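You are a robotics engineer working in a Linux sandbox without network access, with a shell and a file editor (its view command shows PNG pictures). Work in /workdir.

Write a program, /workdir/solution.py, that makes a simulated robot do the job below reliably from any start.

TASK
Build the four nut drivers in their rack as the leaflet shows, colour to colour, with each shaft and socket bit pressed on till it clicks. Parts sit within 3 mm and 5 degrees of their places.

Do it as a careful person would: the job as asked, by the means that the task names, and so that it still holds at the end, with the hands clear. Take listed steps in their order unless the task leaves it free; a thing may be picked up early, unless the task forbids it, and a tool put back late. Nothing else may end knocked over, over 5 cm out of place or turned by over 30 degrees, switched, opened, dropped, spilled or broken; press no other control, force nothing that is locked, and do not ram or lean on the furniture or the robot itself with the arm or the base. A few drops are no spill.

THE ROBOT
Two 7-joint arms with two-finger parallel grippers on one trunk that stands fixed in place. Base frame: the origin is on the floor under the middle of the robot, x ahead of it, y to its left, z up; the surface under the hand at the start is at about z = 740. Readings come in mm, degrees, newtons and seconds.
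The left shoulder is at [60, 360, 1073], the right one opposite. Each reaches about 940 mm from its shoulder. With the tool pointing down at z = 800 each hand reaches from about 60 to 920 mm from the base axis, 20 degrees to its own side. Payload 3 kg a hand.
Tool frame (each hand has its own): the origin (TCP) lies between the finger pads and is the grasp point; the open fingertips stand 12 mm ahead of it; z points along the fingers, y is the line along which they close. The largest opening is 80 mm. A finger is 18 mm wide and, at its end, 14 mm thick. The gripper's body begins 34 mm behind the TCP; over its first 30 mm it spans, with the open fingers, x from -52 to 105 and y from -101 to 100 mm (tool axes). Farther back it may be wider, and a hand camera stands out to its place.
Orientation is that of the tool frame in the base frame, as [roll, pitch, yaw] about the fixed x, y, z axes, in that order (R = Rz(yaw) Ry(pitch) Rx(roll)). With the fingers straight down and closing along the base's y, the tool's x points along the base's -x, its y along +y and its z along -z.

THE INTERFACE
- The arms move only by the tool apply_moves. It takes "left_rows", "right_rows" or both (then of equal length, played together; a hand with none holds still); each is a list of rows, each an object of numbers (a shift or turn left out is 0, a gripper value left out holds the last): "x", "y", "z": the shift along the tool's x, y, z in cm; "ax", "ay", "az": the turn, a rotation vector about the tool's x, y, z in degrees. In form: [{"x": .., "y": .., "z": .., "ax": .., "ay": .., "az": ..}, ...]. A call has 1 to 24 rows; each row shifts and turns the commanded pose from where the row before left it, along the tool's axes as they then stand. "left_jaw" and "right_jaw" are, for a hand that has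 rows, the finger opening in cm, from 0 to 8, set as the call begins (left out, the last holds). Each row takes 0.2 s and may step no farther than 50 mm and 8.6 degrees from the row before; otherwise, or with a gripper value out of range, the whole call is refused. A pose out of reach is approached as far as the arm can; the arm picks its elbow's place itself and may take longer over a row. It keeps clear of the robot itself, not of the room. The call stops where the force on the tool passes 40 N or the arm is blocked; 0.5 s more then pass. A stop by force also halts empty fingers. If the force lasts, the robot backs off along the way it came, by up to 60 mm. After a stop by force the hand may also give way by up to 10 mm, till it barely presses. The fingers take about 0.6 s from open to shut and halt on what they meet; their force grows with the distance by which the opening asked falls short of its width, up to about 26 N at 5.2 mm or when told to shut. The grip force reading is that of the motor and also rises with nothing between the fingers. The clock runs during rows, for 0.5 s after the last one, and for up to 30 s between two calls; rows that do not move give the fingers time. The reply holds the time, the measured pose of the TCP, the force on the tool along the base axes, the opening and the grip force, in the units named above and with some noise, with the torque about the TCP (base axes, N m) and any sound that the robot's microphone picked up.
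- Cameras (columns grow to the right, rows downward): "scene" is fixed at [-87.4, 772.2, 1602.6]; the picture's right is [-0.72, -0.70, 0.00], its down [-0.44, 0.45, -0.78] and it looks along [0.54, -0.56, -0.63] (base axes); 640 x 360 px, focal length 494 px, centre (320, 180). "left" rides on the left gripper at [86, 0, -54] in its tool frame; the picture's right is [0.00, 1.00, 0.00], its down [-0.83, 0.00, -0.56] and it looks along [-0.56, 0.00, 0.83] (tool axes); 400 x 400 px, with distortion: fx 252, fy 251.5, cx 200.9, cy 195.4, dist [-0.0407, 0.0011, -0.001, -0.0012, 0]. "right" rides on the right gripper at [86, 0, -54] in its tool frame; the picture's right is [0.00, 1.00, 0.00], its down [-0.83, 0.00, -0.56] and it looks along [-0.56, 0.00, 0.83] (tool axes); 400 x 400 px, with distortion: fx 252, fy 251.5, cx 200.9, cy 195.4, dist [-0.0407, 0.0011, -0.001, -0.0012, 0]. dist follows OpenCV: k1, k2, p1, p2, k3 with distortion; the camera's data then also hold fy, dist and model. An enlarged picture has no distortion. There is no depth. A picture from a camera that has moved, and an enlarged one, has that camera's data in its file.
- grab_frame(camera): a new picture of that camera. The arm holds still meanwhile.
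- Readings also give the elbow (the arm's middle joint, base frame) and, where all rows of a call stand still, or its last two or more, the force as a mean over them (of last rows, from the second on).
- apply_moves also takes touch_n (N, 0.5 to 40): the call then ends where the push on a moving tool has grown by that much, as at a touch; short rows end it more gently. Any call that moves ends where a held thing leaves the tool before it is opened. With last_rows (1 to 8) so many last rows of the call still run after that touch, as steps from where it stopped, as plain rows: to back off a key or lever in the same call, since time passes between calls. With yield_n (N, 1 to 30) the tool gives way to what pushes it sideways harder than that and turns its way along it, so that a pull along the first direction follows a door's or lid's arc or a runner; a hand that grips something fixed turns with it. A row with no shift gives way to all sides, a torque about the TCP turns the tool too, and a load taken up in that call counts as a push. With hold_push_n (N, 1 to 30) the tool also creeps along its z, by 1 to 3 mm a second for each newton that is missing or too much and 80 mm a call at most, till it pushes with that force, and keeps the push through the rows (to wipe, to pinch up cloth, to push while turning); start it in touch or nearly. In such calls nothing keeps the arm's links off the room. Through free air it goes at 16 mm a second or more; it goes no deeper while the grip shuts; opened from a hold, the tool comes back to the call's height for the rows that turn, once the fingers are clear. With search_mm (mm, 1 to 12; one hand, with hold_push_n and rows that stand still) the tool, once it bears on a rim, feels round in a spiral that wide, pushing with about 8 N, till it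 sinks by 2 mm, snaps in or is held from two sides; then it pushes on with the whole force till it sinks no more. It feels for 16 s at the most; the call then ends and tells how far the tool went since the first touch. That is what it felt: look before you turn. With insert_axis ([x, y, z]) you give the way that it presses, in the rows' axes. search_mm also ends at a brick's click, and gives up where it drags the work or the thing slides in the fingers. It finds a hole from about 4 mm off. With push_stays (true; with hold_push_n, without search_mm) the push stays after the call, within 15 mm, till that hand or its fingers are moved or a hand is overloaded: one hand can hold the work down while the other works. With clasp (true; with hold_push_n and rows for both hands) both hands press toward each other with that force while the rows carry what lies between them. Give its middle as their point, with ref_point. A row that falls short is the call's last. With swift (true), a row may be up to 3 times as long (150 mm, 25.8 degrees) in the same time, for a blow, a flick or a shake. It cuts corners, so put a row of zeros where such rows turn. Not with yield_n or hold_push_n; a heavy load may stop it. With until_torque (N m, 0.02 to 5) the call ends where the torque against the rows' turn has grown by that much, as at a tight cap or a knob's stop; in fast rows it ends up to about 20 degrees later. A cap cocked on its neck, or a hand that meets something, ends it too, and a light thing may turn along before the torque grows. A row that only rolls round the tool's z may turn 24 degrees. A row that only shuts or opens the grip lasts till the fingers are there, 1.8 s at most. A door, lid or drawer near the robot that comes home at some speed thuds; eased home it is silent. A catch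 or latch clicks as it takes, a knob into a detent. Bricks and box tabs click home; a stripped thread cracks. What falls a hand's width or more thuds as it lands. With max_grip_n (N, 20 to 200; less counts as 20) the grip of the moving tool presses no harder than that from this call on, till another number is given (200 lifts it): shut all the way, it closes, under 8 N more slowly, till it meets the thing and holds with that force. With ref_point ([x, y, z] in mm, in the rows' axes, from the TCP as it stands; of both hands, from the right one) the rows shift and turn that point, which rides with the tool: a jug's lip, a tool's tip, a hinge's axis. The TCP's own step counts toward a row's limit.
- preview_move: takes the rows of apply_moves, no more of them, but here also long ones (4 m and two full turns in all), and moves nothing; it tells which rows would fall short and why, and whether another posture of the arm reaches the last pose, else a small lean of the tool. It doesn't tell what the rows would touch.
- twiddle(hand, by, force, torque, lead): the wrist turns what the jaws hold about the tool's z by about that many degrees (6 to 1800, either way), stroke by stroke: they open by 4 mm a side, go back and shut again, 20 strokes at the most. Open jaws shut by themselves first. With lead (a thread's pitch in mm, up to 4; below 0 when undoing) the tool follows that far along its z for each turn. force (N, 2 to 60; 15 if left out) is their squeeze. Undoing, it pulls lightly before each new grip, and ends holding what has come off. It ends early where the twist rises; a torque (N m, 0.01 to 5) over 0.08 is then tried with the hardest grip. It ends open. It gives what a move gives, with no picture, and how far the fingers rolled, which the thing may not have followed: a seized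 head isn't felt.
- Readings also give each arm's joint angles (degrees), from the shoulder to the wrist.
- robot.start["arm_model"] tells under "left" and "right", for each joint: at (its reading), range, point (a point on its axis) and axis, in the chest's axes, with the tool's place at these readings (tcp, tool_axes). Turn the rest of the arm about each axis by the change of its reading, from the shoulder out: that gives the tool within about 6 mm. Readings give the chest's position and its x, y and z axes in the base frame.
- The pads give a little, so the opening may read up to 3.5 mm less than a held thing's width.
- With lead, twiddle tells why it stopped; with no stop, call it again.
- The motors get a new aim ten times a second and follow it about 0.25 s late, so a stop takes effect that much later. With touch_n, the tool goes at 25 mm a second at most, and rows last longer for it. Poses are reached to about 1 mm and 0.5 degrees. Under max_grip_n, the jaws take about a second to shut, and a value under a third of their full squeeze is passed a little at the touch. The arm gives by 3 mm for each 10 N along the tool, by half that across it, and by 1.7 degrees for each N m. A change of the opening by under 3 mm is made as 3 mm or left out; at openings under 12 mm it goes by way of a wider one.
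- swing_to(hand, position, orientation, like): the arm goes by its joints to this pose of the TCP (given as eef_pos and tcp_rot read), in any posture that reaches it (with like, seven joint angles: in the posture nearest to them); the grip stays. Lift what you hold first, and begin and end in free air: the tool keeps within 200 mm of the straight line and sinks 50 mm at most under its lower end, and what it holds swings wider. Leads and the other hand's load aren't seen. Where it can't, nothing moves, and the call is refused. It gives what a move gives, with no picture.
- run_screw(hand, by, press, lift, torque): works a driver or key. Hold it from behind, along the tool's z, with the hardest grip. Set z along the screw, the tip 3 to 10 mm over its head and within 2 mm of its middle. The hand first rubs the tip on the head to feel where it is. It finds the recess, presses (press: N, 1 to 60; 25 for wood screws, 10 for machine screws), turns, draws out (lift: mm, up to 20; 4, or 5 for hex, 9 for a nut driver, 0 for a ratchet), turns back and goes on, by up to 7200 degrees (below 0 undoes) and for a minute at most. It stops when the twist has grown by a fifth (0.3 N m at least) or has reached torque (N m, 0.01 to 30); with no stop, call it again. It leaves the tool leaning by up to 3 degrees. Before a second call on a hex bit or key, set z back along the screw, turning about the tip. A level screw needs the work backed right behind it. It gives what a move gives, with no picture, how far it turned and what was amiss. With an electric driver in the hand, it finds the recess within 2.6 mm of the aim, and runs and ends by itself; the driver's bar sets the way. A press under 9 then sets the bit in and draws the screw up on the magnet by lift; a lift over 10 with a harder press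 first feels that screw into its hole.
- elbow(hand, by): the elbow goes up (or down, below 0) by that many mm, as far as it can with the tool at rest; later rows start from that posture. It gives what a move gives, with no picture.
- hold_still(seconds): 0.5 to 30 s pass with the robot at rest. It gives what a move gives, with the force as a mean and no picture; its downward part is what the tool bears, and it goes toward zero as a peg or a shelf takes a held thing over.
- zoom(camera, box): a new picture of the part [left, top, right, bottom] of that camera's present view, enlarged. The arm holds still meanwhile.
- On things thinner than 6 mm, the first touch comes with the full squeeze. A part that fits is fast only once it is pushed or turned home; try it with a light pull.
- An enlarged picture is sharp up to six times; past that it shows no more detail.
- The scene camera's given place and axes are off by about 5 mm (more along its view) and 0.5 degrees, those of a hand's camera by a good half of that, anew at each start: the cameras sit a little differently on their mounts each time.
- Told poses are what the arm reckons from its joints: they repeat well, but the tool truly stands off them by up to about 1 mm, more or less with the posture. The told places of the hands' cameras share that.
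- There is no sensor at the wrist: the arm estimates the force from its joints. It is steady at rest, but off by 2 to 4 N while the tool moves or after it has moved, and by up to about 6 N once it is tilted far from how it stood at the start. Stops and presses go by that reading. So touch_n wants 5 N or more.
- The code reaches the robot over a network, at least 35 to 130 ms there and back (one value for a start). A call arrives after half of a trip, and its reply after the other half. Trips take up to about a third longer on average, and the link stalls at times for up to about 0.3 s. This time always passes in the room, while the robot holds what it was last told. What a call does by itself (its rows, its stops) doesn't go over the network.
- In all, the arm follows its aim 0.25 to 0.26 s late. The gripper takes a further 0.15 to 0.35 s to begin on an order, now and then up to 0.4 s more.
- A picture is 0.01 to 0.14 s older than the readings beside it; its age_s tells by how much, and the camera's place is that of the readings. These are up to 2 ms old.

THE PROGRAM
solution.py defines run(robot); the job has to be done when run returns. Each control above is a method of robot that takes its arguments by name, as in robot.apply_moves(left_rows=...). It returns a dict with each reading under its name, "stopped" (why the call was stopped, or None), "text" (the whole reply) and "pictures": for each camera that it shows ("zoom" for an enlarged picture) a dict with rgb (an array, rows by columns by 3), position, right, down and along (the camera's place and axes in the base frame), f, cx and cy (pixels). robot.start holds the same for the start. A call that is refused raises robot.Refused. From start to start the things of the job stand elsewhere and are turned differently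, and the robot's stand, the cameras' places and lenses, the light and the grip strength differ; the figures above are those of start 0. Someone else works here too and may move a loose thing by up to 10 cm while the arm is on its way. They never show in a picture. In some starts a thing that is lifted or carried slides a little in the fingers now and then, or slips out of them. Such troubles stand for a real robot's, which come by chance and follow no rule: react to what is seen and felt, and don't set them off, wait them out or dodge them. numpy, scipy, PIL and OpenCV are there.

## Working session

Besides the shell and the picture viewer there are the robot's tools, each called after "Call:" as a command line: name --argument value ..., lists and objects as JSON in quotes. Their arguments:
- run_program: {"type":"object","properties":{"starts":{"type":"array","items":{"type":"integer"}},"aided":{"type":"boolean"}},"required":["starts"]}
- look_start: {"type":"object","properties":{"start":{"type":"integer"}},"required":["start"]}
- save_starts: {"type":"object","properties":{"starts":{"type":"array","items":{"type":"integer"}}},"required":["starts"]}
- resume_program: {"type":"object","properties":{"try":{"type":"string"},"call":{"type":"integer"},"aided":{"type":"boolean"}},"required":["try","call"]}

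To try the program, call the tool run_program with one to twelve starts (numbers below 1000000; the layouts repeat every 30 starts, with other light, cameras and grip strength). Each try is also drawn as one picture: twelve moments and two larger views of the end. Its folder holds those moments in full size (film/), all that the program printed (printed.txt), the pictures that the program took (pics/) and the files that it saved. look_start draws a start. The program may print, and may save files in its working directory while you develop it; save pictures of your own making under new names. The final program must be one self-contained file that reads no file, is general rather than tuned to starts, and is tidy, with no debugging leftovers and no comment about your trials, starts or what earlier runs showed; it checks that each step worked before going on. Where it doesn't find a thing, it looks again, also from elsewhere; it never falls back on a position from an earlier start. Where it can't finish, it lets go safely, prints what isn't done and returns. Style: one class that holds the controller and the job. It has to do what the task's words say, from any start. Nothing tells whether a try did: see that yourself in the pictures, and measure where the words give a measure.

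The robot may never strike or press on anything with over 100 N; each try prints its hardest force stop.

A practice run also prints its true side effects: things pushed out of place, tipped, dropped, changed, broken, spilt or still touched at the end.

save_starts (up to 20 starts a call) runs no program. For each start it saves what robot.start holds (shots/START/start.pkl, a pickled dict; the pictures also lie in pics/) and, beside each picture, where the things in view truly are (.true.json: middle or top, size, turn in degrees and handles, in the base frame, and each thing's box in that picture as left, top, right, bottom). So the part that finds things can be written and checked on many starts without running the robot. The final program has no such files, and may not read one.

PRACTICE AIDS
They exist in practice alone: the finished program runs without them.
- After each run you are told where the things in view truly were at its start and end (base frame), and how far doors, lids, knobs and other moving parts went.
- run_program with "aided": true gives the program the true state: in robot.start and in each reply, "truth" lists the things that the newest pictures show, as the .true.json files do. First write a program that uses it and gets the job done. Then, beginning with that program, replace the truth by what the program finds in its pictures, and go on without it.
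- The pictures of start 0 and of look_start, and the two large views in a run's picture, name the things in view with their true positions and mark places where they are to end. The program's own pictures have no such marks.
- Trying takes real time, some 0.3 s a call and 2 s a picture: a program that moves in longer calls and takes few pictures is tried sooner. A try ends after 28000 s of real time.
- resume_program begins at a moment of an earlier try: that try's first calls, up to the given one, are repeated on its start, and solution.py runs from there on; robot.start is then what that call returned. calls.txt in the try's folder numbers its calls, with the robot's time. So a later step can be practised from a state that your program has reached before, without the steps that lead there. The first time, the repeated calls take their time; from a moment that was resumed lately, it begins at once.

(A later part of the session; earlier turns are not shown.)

```bash
cd /workdir && wc -l src/*.py && cat src/a_geom.py src/b_vision.py
```

```text
  185 src/a_geom.py
  356 src/b_vision.py
   56 src/c_arm.py
  201 src/d_base.py
  128 src/e_room.py
  270 src/f_find.py
  437 src/g_job.py
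 1633 total
"""Builds the four nut drivers in their rack: handles, then shafts, then socket bits.

Lengths are in mm, angles in degrees, forces in N. A pose is a pair (position, rotation matrix), or a stack of such.
A part's own z runs from its base, the end that goes in first (butt, round pin, square hole), to its top.
"""
import itertools
from types import SimpleNamespace

import cv2
import numpy as np
from scipy.optimize import least_squares
from scipy.spatial.transform import Rotation

EX, EY, EZ = np.eye(3)
LEVEL = EX, EY
SIDE = {'left': 1, 'right': -1}
OTHER = {'left': 'right', 'right': 'left'}
COLOURS = ('yellow', 'green', 'red', 'blue')
KINDS = ('handle', 'shaft', 'bit')

# The kit. Places are given from the middle of the board's top, or from the middle of the rack's foot.
TABLE, BOARD_TOP = 740, 749
BOARD = (-120, -315, -9), (120, 315, 0)
STAND = (-94, 38, 0), (-66, 232, 35)
RACK = ((-22, -128, 0), (22, 128, 46)), ((-42, -140, 0), (42, 140, 3))
PEG_Y = -60, -110, -160, -210
CRADLE_Y = {'red': -275, 'yellow': 210, 'green': -210, 'blue': 275}
STAND_Y = {'red': 160, 'yellow': 60, 'green': 210, 'blue': 110}
HOLE_Y = {'red': 96, 'yellow': 32, 'green': -32, 'blue': -96}
HOLE_RADIUS, HOLE_FLOOR, RACK_TOP = 13.8, 13, 46
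HOVER = 45
GIVE = .3
BIT_RADIUS = {'red': 6.1, 'yellow': 6.85, 'green': 7.65, 'blue': 9.1}

# Heights along each kind of part: its length, the middle of its colour, where it is gripped from the top and from the
# side, a stretch whose looks tell its two ends apart, how far it goes in, and its base's height in a finished driver.
SIZES = {'handle': SimpleNamespace(length=92, middle=41, top_grip=81, side_grip=55, mark=(77, 88), depth=33, base=0),
         'shaft': SimpleNamespace(length=96, middle=47, top_grip=64, side_grip=39, mark=(78, 91), depth=32, base=60),
         'bit': SimpleNamespace(length=25, middle=11, top_grip=25, side_grip=1.3, mark=(-1.2, 1.5), depth=8, base=148)}


# ---------------------------------------------------------------- geometry

def unit(v):
    v = np.asarray(v, float)
    return v / np.maximum(np.linalg.norm(v, axis=-1, keepdims=True), 1e-12)


def turn(axis, degrees):
    return Rotation.from_rotvec(unit(axis) * np.asarray(degrees, float)[..., None], degrees=True).as_matrix()


def rotvec(R):
    return Rotation.from_matrix(R).as_rotvec(degrees=True)


def angle(a, b):
    return np.degrees(np.arccos(np.clip((unit(a) * unit(b)).sum(-1), -1, 1)))


def frame(z, y):
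    """The rotation with the given z axis and a y axis as near to y as can be."""
    z = unit(z)
    x = unit(np.cross(y + 1e-6 * np.roll(y, 1, -1), z))
    return np.stack([x, np.cross(z, x), z], -1)


def compose(a, b):
    return a[0] + (a[1] @ b[0][..., None])[..., 0], a[1] @ b[1]


def inverse(a):
    R = a[1].swapaxes(-1, -2)
    return -(R @ a[0][..., None])[..., 0], R


def shifted(pose, by):
    return pose[0] + by, pose[1]


def backed(pose, by):
    """A tool pose drawn back along its fingers."""
    return shifted(pose, -by * pose[1][..., 2])


def apart(a, b, mm=2, degrees=1):
    return np.linalg.norm(a[0] - b[0]) > mm or np.linalg.norm(rotvec(a[1].T @ b[1])) > degrees


def some(poses, which):
    return poses[0][which], poses[1][which]


def best_of(poses, merit):
    """The ten best of a stack of poses, without those whose merit is -inf."""
    return [some(poses, k) for k in np.argsort(-merit)[:10] if np.isfinite(merit[k])]


def to_world(pose, points):
    return np.asarray(points, float) @ pose[1].T + pose[0]


def to_local(pose, points):
    return (np.asarray(points, float) - pose[0]) @ pose[1]


def aligned(pairs):
    """The pose on the board's top that best takes the first point of each pair to the second."""
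    own, seen = (np.array(points) * (1, 1, 0) for points in zip(*pairs))
    R = Rotation.align_vectors(np.vstack([seen - seen.mean(0), EZ]), np.vstack([own - own.mean(0), EZ]))[0].as_matrix()
    return seen.mean(0) - R @ own.mean(0) + BOARD_TOP * EZ, R


def circle(n):
    a = np.arange(n) * 2 * np.pi / n
    return np.column_stack([np.cos(a), np.sin(a), np.zeros(n)])


def grid(*values):
    """All combinations of the values, as one flat array for each."""
    return [a.ravel() for a in np.meshgrid(*(np.array(v, float) for v in values), indexing='ij')]


DOWN = frame(-EZ, EY)
ORIGIN = np.zeros(3), np.eye(3)
PARK = {hand: (np.array([400, 560 * side, 1060.]), DOWN) for hand, side in SIDE.items()}


def profile(kind, colour):
    """A part's outline as rows of (height, radius, whether the stretch up to the next row is coloured)."""
    r = BIT_RADIUS[colour]
    handle = [(0, 0, 1), (.02, 11, 1), (2, 13, 1), (69, 13, 1), (74, 11.4, 1), (78, 11.4, 1), (82, 13, 0),
              (90, 13, 1), (91.98, 10.8, 1), (92, 0, 0)]
    shaft = [(0, 0, 0), (.02, 2, 0), (1.5, 3.5, 0), (32, 3.5, 1), (32.02, 5.9, 1), (62, 5.9, 1), (64, 3.8, 0),
             (80, 3.8, 0), (82.5, 5.8, 0), (88, 5.8, 0), (88.02, 3.7, 0), (94, 3.7, 0), (95.98, 2.2, 0), (96, 0, 0)]
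    bit = [(0, 0, 0), (.02, r - .7, 0), (.7, r, 0), (3, r, 1), (19, r, 0), (24.3, r, 0), (24.98, r - .7, 0), (25, 0, 0)]
    driver = handle[:-1] + [(s + 60, q, c) for s, q, c in shaft[4:]]
    return np.array({'handle': handle, 'shaft': shaft, 'bit': bit, 'driver': driver}[kind], float)


def bounds(shape):
    """The box round a turned shape, as a list of one (low corner, high corner)."""
    length, r = shape[:, :2].max(0)
    return [((-r, -r, 0), (r, r, length))]


def gripper_boxes(width):
    """The hand as boxes (low corner, high corner) in the tool frame; the first six are the fingers."""
    w = width / 2
    finger = [((-9, w, -5), (9, w + 14, 12)), ((-10, w + 7, -16), (10, w + 21, -5)), ((-10.5, w + 7, -34), (10.5, w + 27, -16))]
    boxes = [b for lo, hi in finger for b in ((lo, hi), ((lo[0], -hi[1], lo[2]), (hi[0], -lo[1], hi[2])))]
    return np.array(boxes + [((-20, -101, -60), (20, 101, -34)), ((-31, -101, -108), (31, 101, -60)),
                             ((-52, -16, -83), (-20, 16, -47)), ((74, -14, -84), (108, 14, -52)),
                             ((30, -14, -100), (84, 14, -72)), ((-43, -88, -148), (43, 43, -108)),
                             ((-43, -43, -260), (43, 43, -148))], float)


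def solids(pose, boxes):
    """Boxes in the frame of a pose as solids in the room: rows of (middle, half sizes, three axes)."""
    boxes, axes = np.asarray(boxes, float), pose[1].swapaxes(-1, -2)
    middles = boxes.mean(-2) @ axes + pose[0][..., None, :]
    rows = np.empty(middles.shape[:-1] + (5, 3))
    rows[..., 0, :], rows[..., 1, :], rows[..., 2:, :] = middles, np.ptp(boxes, axis=-2) / 2, axes[..., None, :, :]
    return rows


def rods(a, b, radius, before=0, beyond=0):
    """A square rod from each point a to its point b, as sets of one solid."""
    length = np.linalg.norm(b - a, axis=-1)[..., None, None, None]
    return solids((a, frame(b - a, EZ)), [(-radius, -radius, -before), (radius, radius, beyond)] + length * [0 * EZ, EZ])


def clearance(sets, others, enough=40):
    """How far each set of solids stays from the other solids at least; below 0 where they overlap."""
    result = np.full(len(sets), float(enough))
    for other in others:
        outside = np.maximum(abs((sets[..., 0, :] - other[0]) @ other[2:].T) - other[1], 0)
        near = np.nonzero(np.linalg.norm(outside, axis=-1) < np.linalg.norm(sets[..., 1, :], axis=-1) + enough)
        rows = sets[near]
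        # Two boxes are as far apart as their shadows on any line; face normals and edge crossings are the lines to try.
        own, its = rows[:, 2:], np.broadcast_to(other[2:], rows[:, 2:].shape)
        lines = unit(np.concatenate([own, its, np.cross(own[:, :, None], its[:, None]).reshape(-1, 9, 3) + 1e-9], 1))
        gap = (abs(lines @ (rows[:, 0] - other[0])[..., None]) - abs(lines @ own.swapaxes(1, 2)) @ rows[:, 1, :, None])[..., 0]
        np.minimum.at(result, near[0], (gap - abs(lines @ other[2:].T) @ other[1]).max(1))
    return result


# ---------------------------------------------------------------- pictures

def project(view, points):
    local = (points - view.eye) @ view.axes.T
    return view.f * local[..., :2] / np.maximum(local[..., 2:], 1) + view.centre


def rays(view, pixels):
    flat = (np.asarray(pixels, float) - view.centre) / view.f
    return unit(np.concatenate([flat, np.ones_like(flat[..., :1])], -1) @ view.axes)


def in_picture(pixels, rim=3):
    return ((pixels > rim) & (pixels < 399 - rim)).all(-1)


def sample(image, pixels):
    flat = pixels.reshape(len(pixels), -1, 2).astype(np.float32)
    values = cv2.remap(image, flat, None, cv2.INTER_LINEAR, borderMode=cv2.BORDER_REPLICATE)
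    return values.reshape(pixels.shape[:-1] + image.shape[2:])


def channel(view, name):
    """How strongly each pixel has one of the four colours or is pale like paper (0 to 1), or how dark it is."""
    if name not in view.channels:
        r, g, b = cv2.split(cv2.GaussianBlur(view.rgb, (0, 0), .7))
        total = r + g + b + (40 if name == 'red' else 15)
        u, v = (r - g) / total, (b - g) / total
        value = {'red': lambda: np.minimum(u + v - .03, u - .05) / .33,
                 'yellow': lambda: np.minimum(-v - .08 - .25 * u, 3 * u + .15) / .22,
                 'green': lambda: np.minimum(.08 - u, .06 - 2 * v) / .3,
                 'blue': lambda: (v - .35 * u + .12) / .3,
                 'pale': lambda: np.minimum(1 - abs(u) / .15, total / 300),
                 'dark': lambda: 1 - np.log(total / 15) / 4}[name]()
        view.channels[name] = 4 * value if name == 'dark' else np.clip(value, 0, 1)
    return view.channels[name]


def tinted(view, colour):
    """Which pixels have a colour. Grey things lie partway between the wood and blue or green."""
    return (channel(view, colour) > {'blue': .65, 'green': .55}.get(colour, .4)).astype(np.uint8)


def cast(shape, eye, directions):
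    """Follows rays from an eye to a turned part (in its own frame): the distance, and whether the spot is coloured."""
    s0, s1, r0 = shape[:-1, 0], shape[1:, 0], shape[:-1, 1]
    slope = (shape[1:, 1] - r0) / (s1 - s0)
    rise, radius = directions[:, 2:], r0 + slope * (eye[2] - s0)
    a = (directions[:, :2] ** 2).sum(1, keepdims=True) - (slope * rise) ** 2
    b = directions[:, :2] @ eye[:2, None] - slope * rise * radius
    square = b * b - a * (eye[:2] @ eye[:2] - radius ** 2)
    t = (-b + np.sqrt(np.maximum(square, 0)) * np.array([-1, 1])[:, None, None]) / np.where(abs(a) < 1e-12, 1e-12, a)
    height = eye[2] + t * rise
    t = np.where((square > 0) & (height >= s0) & (height <= s1) & (t > 0), t, np.inf).min(0)
    return t.min(1), np.isfinite(t.min(1)) & (shape[t.argmin(1), 2] > 0)


def hidden(view, points):
    """Whether one of the view's screens (the hands, the rack, the stand) stands before each point, or round it."""
    middles, halves, axes = view.screens[:, 0], view.screens[:, 1], view.screens[:, 2:]
    eye = np.einsum('nij,nj->ni', axes, view.eye - middles)
    step = np.einsum('nij,pj->pni', axes, points - view.eye) + 1e-9
    t0, t1 = (-halves - eye) / step, (halves - eye) / step
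    enter, leave = np.minimum(t0, t1).max(2), np.maximum(t0, t1).min(2)
    return ((enter < leave) & (enter < 1) & (leave > 0)).any(1)


def turned_outline(shape, eye):
    """Where a turned part's colour ends as seen from the eye: points, normals that point out of the colour,
    and how far inside that edge is expected to show, since gloss washes the colour out along the flanks."""
    points, tangents, inset = [], [], []
    reach, bearing = np.hypot(eye[0], eye[1]), np.arctan2(eye[1], eye[0])
    for i, (s0, r0, coloured) in enumerate(shape[:-1]):
        if r0 > 0 and (coloured or shape[i - 1, 2]):
            ring = circle(int(5 * r0) + 12)
            points.append(ring * r0 + s0 * EZ)
            tangents.append(np.cross(EZ, ring))
            inset += [0] * len(ring)
        s1, r1 = shape[i + 1, :2]
        slope = (r1 - r0) / (s1 - s0)
        cosine = (r0 + slope * (eye[2] - s0)) / max(reach, 1e-6)
        if coloured and s1 - s0 > 1 and abs(cosine) < 1:
            heights = np.arange(s0 + .5, s1, 1.)[:, None]
            for flank in bearing + np.arccos(cosine) * np.array([-1, 1]):
                out = np.array([np.cos(flank), np.sin(flank), 0])
                points.append(out * (r0 + slope * (heights - s0)) + heights * EZ)
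                tangents.append(np.tile(EZ + slope * out, (len(heights), 1)))
                inset += [.025 * r0] * len(heights)
    points = np.vstack(points)
    normals = unit(np.cross(np.vstack(tangents), points - eye))
    _, coloured = cast(shape, eye, unit(np.vstack([points + .06 * normals, points - .06 * normals]) - eye))
    ahead, behind = coloured.reshape(2, -1)
    keep = ahead != behind
    return points[keep], np.where(behind[:, None], normals, -normals)[keep], np.array(inset)[keep]


def drawn_outline(points, tangents, outward, eye):
    normals = unit(np.cross(tangents, points - eye))
    return points, normals * np.sign((normals * outward).sum(1, keepdims=True)), np.zeros(len(points))


def rims(middles, radius, eye):
    """The outline of level circles."""
    ring = np.tile(circle(36), (len(middles), 1))
    return drawn_outline(np.repeat(np.reshape(middles, (-1, 3)), 36, 0) + radius * ring, np.cross(EZ, ring), ring, eye)


def strokes(lines, eye):
    """The outline of straight edges, each given as (from, to, the direction that leaves the dark side)."""
    lines = np.array(lines, float)
    share = np.linspace(.15, .85, 10)[:, None]
    points = np.vstack([a + (b - a) * share for a, b, _ in lines])
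    return drawn_outline(points, np.repeat(lines[:, 1] - lines[:, 0], 10, 0), np.repeat(lines[:, 2], 10, 0), eye)


def outline(thing, view, others=()):
    """The edges that a thing should show in a view: points and normals in the base frame, pixels and pixel normals,
    insets, and which of them are bare: rims of steel, that may be lighter or darker than what lies beside them."""
    eye = to_local(thing.pose, view.eye)
    if thing.kind == 'rack':
        edges = rims([(0, y, RACK_TOP) for y in thing.holes], HOLE_RADIUS, eye)
    else:
        edges = strokes(thing.lines, eye) if thing.kind == 'lines' else turned_outline(thing.shape, eye)
    faces = [end * EZ for end, out in ((0, -1), (25, 1)) if thing.kind == 'bit' and out * unit(eye - end * EZ)[2] > .72]
    points, normals, inset = map(np.concatenate, zip(edges, rims(faces, BIT_RADIUS.get(thing.colour, 0) - .5, eye)))
    bare = np.arange(len(points)) >= len(edges[0])
    points, normals = to_world(thing.pose, points), normals @ thing.pose[1].T
    pixels = project(view, points)
    keep = in_picture(pixels)
    if thing.kind != 'lines':
        keep &= ~hidden(view, points)
    for other in others:
        if other is not thing and other.shape is not None:
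            for side in (-1.5, 1.5):
                sight = (points + side * normals - view.eye) @ other.pose[1]
                distance, coloured = cast(other.shape, to_local(other.pose, view.eye), unit(sight))
                keep &= (distance > np.linalg.norm(sight, axis=1)) & (bare | ~coloured | (other.colour != thing.colour))
    return points[keep], normals[keep], pixels[keep], unit(normals[keep] @ view.axes[:2].T), inset[keep], bare[keep]


def scale(view, point):
    """Pixels for each mm at a point."""
    return view.f / max((point - view.eye) @ view.axes[2], 10)


def slide(thing, view, reach, others=(), ways=None):
    """Shifts a thing along the given ways, or else across the line of sight, to where its outline lies best on the picture."""
    points, normals, _, across, inset, bare = outline(thing, view, others)
    if len(points) < 12:
        return np.zeros(3)
    every = len(points) // 90 + 1
    points, across, bare = (points - normals * inset[:, None])[::every], across[::every], bare[::every]
    k = scale(view, points.mean(0))
    ways = frame(points.mean(0) - view.eye, view.axes[1]).T[:2] if ways is None else np.atleast_2d(ways)
    step = max(1., min(.5 * k, reach * k / 10), reach * k / 30 * (len(ways) - 1))
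    ticks = np.arange(-int(reach * k / step), int(reach * k / step) + 1) * step / k
    shifts = np.column_stack(grid(*[ticks] * len(ways))) @ ways
    pixels, gap = project(view, points + shifts[:, None]), (step + 1) * across
    images = [cv2.GaussianBlur(channel(view, name), (0, 0), step / 2) for name in (thing.colour, 'dark')]
    coloured, shaded = (sample(image, pixels - gap) - sample(image, pixels + gap) for image in images)
    merit = (np.clip(np.where(bare, abs(shaded) / 2, coloured), -.6, .6) * in_picture(pixels)).mean(1)
    shift = shifts[(merit - .03 * (shifts ** 2).sum(1) / reach ** 2).argmax()]
    thing.pose = shifted(thing.pose, shift)
    return shift


def align(view, thing, reach, others):
    """Shifts a view so that it shows a thing where that is taken to be: the two arms do not quite agree on places."""
    shift = slide(thing, view, reach, others)
    thing.pose, view.eye, view.doubt = shifted(thing.pose, -shift), view.eye - shift, 2


def find_edges(view, name, pixels, across, bare, reach):
    """For each pixel, how far along its normal the channel drops most steeply, and by how much."""
    n = int(reach) + 4
    ticks = np.arange(-n, n + 1.)
    line = pixels[:, None] + ticks[:, None] * across[:, None]
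    sideways = across[:, None, ::-1] * (1.5, -1.5)
    kernel = np.array([[.25, .4, .35, 0, -.35, -.4, -.25]], np.float32)
    coloured, shaded = (cv2.filter2D(sum(sample(channel(view, which), line + k * sideways) for k in (-1, 0, 1)) / 3, -1, kernel)
                        for which in (name, 'dark'))
    drop, ticks = np.where(bare[:, None], np.tanh(abs(shaded)) / 2, coloured)[:, 3:-3], ticks[3:-3]
    best = (drop * np.exp(-.5 * (ticks / reach) ** 2))[:, 1:-1].argmax(1) + 1
    before, peak, after = (drop[np.arange(len(drop)), best + k] for k in (-1, 0, 1))
    bend = np.minimum(before - 2 * peak + after, -1e-4)
    return ticks[best] + np.clip(.5 * (before - after) / bend, -1, 1), peak


def fit(things, views, others=()):
    """Moves the things, within their doubts, till their outlines lie on the edges in the views.

    Each view may shift as a whole by its own doubt, so that things seen together are placed well relative to each other.
    Sets each thing's pose and, for each view, its match: the share of its outline that was found."""
    n, everything = len(things), list(things) + list(others)
    eyes = [view.eye for view in views]
    gloss = 6 * n + 3 * len(views)
    state = np.zeros(gloss + n * len(views))
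    prior = np.eye(len(state))
    for i, thing in enumerate(things):
        axes, place, lean = thing.doubt
        prior[6 * i:6 * i + 3, 6 * i:6 * i + 3] = axes / np.square(place) @ axes.T
        prior[6 * i + 3:6 * i + 6, 6 * i + 3:6 * i + 6] = axes / np.radians(lean) ** 2 @ axes.T
    prior[6 * n:gloss, 6 * n:gloss] = np.diag(np.repeat([view.doubt ** -2. for view in views], 3))
    starts = [thing.pose for thing in things]
    pivots = [middle(thing) for thing in things]
    for reach in (2, 2, 1.2, .8, .5, .5, .35, .35):
        normal, pull = prior.copy(), -prior @ state
        for (i, thing), (j, view) in itertools.product(enumerate(things), enumerate(views)):
            thing.match = thing.match if j else [0.] * len(views)
            points, normals, pixels, across, inset, bare = outline(thing, view, everything)
            if len(points) < 12:
                thing.match[j] = None
                continue
            k = scale(view, points.mean(0))
            offset, drop = find_edges(view, thing.colour, pixels, across, bare, max(3., reach * k))
            distance = np.linalg.norm(points - view.eye, axis=1)
            miss = (rays(view, pixels + offset[:, None] * across) * normals).sum(1) * distance
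            miss += inset * (1 + state[gloss + j * n + i])
            noise = .06 + .4 / k
            weight = np.clip(drop / .3, 0, 1) ** 2 / (1 + (miss / max(noise, reach / 2.5)) ** 2) ** 2 / (6 * noise ** 2)
            rows = np.zeros((len(points), len(state)))
            rows[:, 6 * i:6 * i + 3] = normals
            rows[:, 6 * i + 3:6 * i + 6] = np.cross(points - pivots[i] - state[6 * i:6 * i + 3], normals)
            rows[:, 6 * n + 3 * j:6 * n + 3 * j + 3] = -normals
            rows[:, gloss + j * n + i] = -inset
            normal += rows.T * weight @ rows
            pull += rows.T @ (weight * miss)
            thing.match[j] = float(np.mean((drop > .1) * np.exp(-.5 * (miss / (2.5 * noise)) ** 2)))
        state += np.linalg.solve(normal, pull)
        for i, thing in enumerate(things):
            R = Rotation.from_rotvec(state[6 * i + 3:6 * i + 6]).as_matrix() @ starts[i][1]
            thing.pose = pivots[i] + state[6 * i:6 * i + 3] - R @ thing.pivot, R
        for j, view in enumerate(views):
            view.eye = eyes[j] + state[6 * n + 3 * j:6 * n + 3 * j + 3]
    for view, eye in zip(views, eyes):
        view.fitted_eye, view.eye = view.eye, eye


def model(kind, colour, pose=None, doubt=None, **more):
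    """A thing to fit. Its doubt is (axes, mm along each, degrees about each)."""
    shape = None if kind in ('rack', 'lines') else profile(kind, colour)
    more.setdefault('pivot', EZ * (SIZES[kind].middle if kind in SIZES else 90 if kind == 'driver' else 0))
    return SimpleNamespace(kind=kind, colour=colour, pose=pose, doubt=doubt, shape=shape, match=[], **more)


def middle(thing):
    return to_world(thing.pose, thing.pivot)


def thickness(part):
    return 2 * part.shape[:, 1].max()


def ends(thing):
    return to_world(thing.pose, np.outer(thing.shape[[0, -1], 0], EZ))


def posed(thing, at, axis):
    """The pose that puts the middle of a part at a point, with its z along the axis."""
    R = frame(axis, np.cross(axis, EZ) + .01 * EY)
    return at - R @ thing.pivot, R


def quality(thing):
    """The mean match over the views that could show a thing."""
    return np.mean([match for match in thing.match if match is not None] or [0.])


def marks_at_top(part, views):
    """How much more a part's surface changes where its top and base differ than it would if it lay the other way round."""
    size, changes = SIZES[part.kind], np.zeros(2)
    heights, ring = np.linspace(*size.mark, 8)[:, None, None], circle(36)
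    for view in views:
        facing = ring[ring @ unit(to_local(part.pose, view.eye) - part.pivot) > .45]
        radius = .9 * np.interp(size.middle * 2 - size.mark[0], *part.shape[:, :2].T)
        strips = [to_world(part.pose, radius * facing + h * EZ) for h in (heights, 2 * size.middle - heights)]
        if len(facing) and all(in_picture(project(view, s)).all() and hidden(view, s.reshape(-1, 3)).mean() < .2 for s in strips):
            light = np.log(cv2.GaussianBlur(view.rgb, (0, 0), .8) + 15)
            changes += [abs(np.diff(sample(light, project(view, s)), axis=0)).mean() for s in strips]
    return (changes[0] - changes[1]) / (changes.sum() + 1e-6)


def neck_at_top(handle, views):
    """By how many mm a handle's colour is narrower where its neck should be than it is as near the other end."""
    heights, radii = (values.reshape(2, -1, 1) for values in grid((74, 75, 76, 77, 78, 8, 7, 6, 5, 4), np.arange(-15.75, 16, .5)))
    widths = []
    for view in views:
        points = to_world(handle.pose, heights * EZ + radii * unit(np.cross(EZ, to_local(handle.pose, view.eye))))
        pixels = project(view, points)
        shown = (in_picture(pixels) & ~hidden(view, points.reshape(-1, 3)).reshape(2, -1)).all(0)
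        values = sample(channel(view, handle.colour), pixels)
        full = np.minimum(1, values / (np.percentile(values, 70, axis=1, keepdims=True) * .6 + .01))
        widths.append(32 * (full * shown).mean(1))
    return np.diff(np.mean(widths, 0))[0]


def lay_out(marks, views, near, spans):
    """The level pose within spans (x, y, yaw) of a point that best puts marks (channel, points, weight) on the views."""
    best = np.array([*near[:2], 0.])
    for spans, steps in ((spans, (7, 7, 3)), ((8, 8, 4), (1.5, 1.5, .5))):
        xs, ys, yaws = (b + step * np.arange(-(span // step), span // step + 1) for b, span, step in zip(best, spans, steps))
        x, y = grid(xs, ys)
        places = np.column_stack([x, y, np.full(len(x), near[2])])[:, None]
        merit = np.zeros((len(yaws), len(x)))
        for (i, yaw), view, (name, points, weight) in itertools.product(enumerate(yaws), views, marks):
            pixels = project(view, places + np.array(points) @ turn(EZ, yaw).T)
            merit[i] += weight * (sample(channel(view, name), pixels) * in_picture(pixels)).mean(1)
        i, k = np.unravel_index(merit.argmax(), merit.shape)
        best = np.array([x[k], y[k], yaws[i]])
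    return (places[k, 0], turn(EZ, yaws[i])), merit.max()


def blobs(view, colour, known):
    """The patches of a colour outside the known solids: each with its line of sight, long axis and angular size."""
    mask = tinted(view, colour)
    signs = np.column_stack(grid(*[(-1, 1)] * 3))
    for solid in known:
        corners = solid[0] + signs * solid[1] @ solid[2:]
        if ((corners - view.eye) @ view.axes[2]).min() > 10:
            cv2.fillConvexPoly(mask, cv2.convexHull(project(view, corners).round().astype(np.int32)), 0)
    gap = int(3 * scale(view, view.eye + 250 * view.axes[2])) | 1
    count, labels = cv2.connectedComponents(cv2.morphologyEx(mask, cv2.MORPH_CLOSE, np.ones((gap, gap), np.uint8)))
    found = []
    for k in range(1, count):
        pixels = np.argwhere(labels == k)[:, ::-1]
        if len(pixels) > 8:
            spread, axes = np.linalg.eigh(np.cov(pixels.T))
            sight = rays(view, pixels.mean(0) + np.outer([0, 1], axes[:, 1]))
            shrink = (sight[0] @ view.axes[2]) ** 1.5 / view.f
            found.append(SimpleNamespace(eye=view.eye, sight=sight[0], along=unit(sight[1] - sight[0]),
                                         size=np.sqrt(12 * abs(spread)) * shrink))
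    return found


def at_height(blob, z):
    return blob.eye + blob.sight * (z - blob.eye[2]) / min(blob.sight[2], -.05)


def crossing(points, directions):
    """The point nearest to some lines."""
    across = np.eye(3) - directions[:, :, None] * directions[:, None]
    return np.linalg.solve(across.sum(0), np.einsum('nij,nj->i', across, points))


def squareness(bit, view, height):
    """How much more the edges on one end face of a bit run like a square's than like a hexagon's."""
    radius = BIT_RADIUS[bit.colour]
    x, y = np.meshgrid(*[np.arange(-radius, radius, .2)] * 2)
    face = sample(channel(view, 'dark'), project(view, to_world(bit.pose, np.stack([x, y, 0 * x + height], -1))))
    along_y, along_x = np.gradient(cv2.GaussianBlur(face, (0, 0), 1.2))
    slopes = (along_x + 1j * along_y)[np.hypot(x, y) < radius - 1.5]
    weight = np.minimum(abs(slopes), np.percentile(abs(slopes), 90)) ** 2 + 1e-12
    square, hexagon = (abs(weight @ np.exp(1j * corners * np.angle(slopes))) for corners in (4, 6))
    return (square - hexagon) / weight.sum()
```

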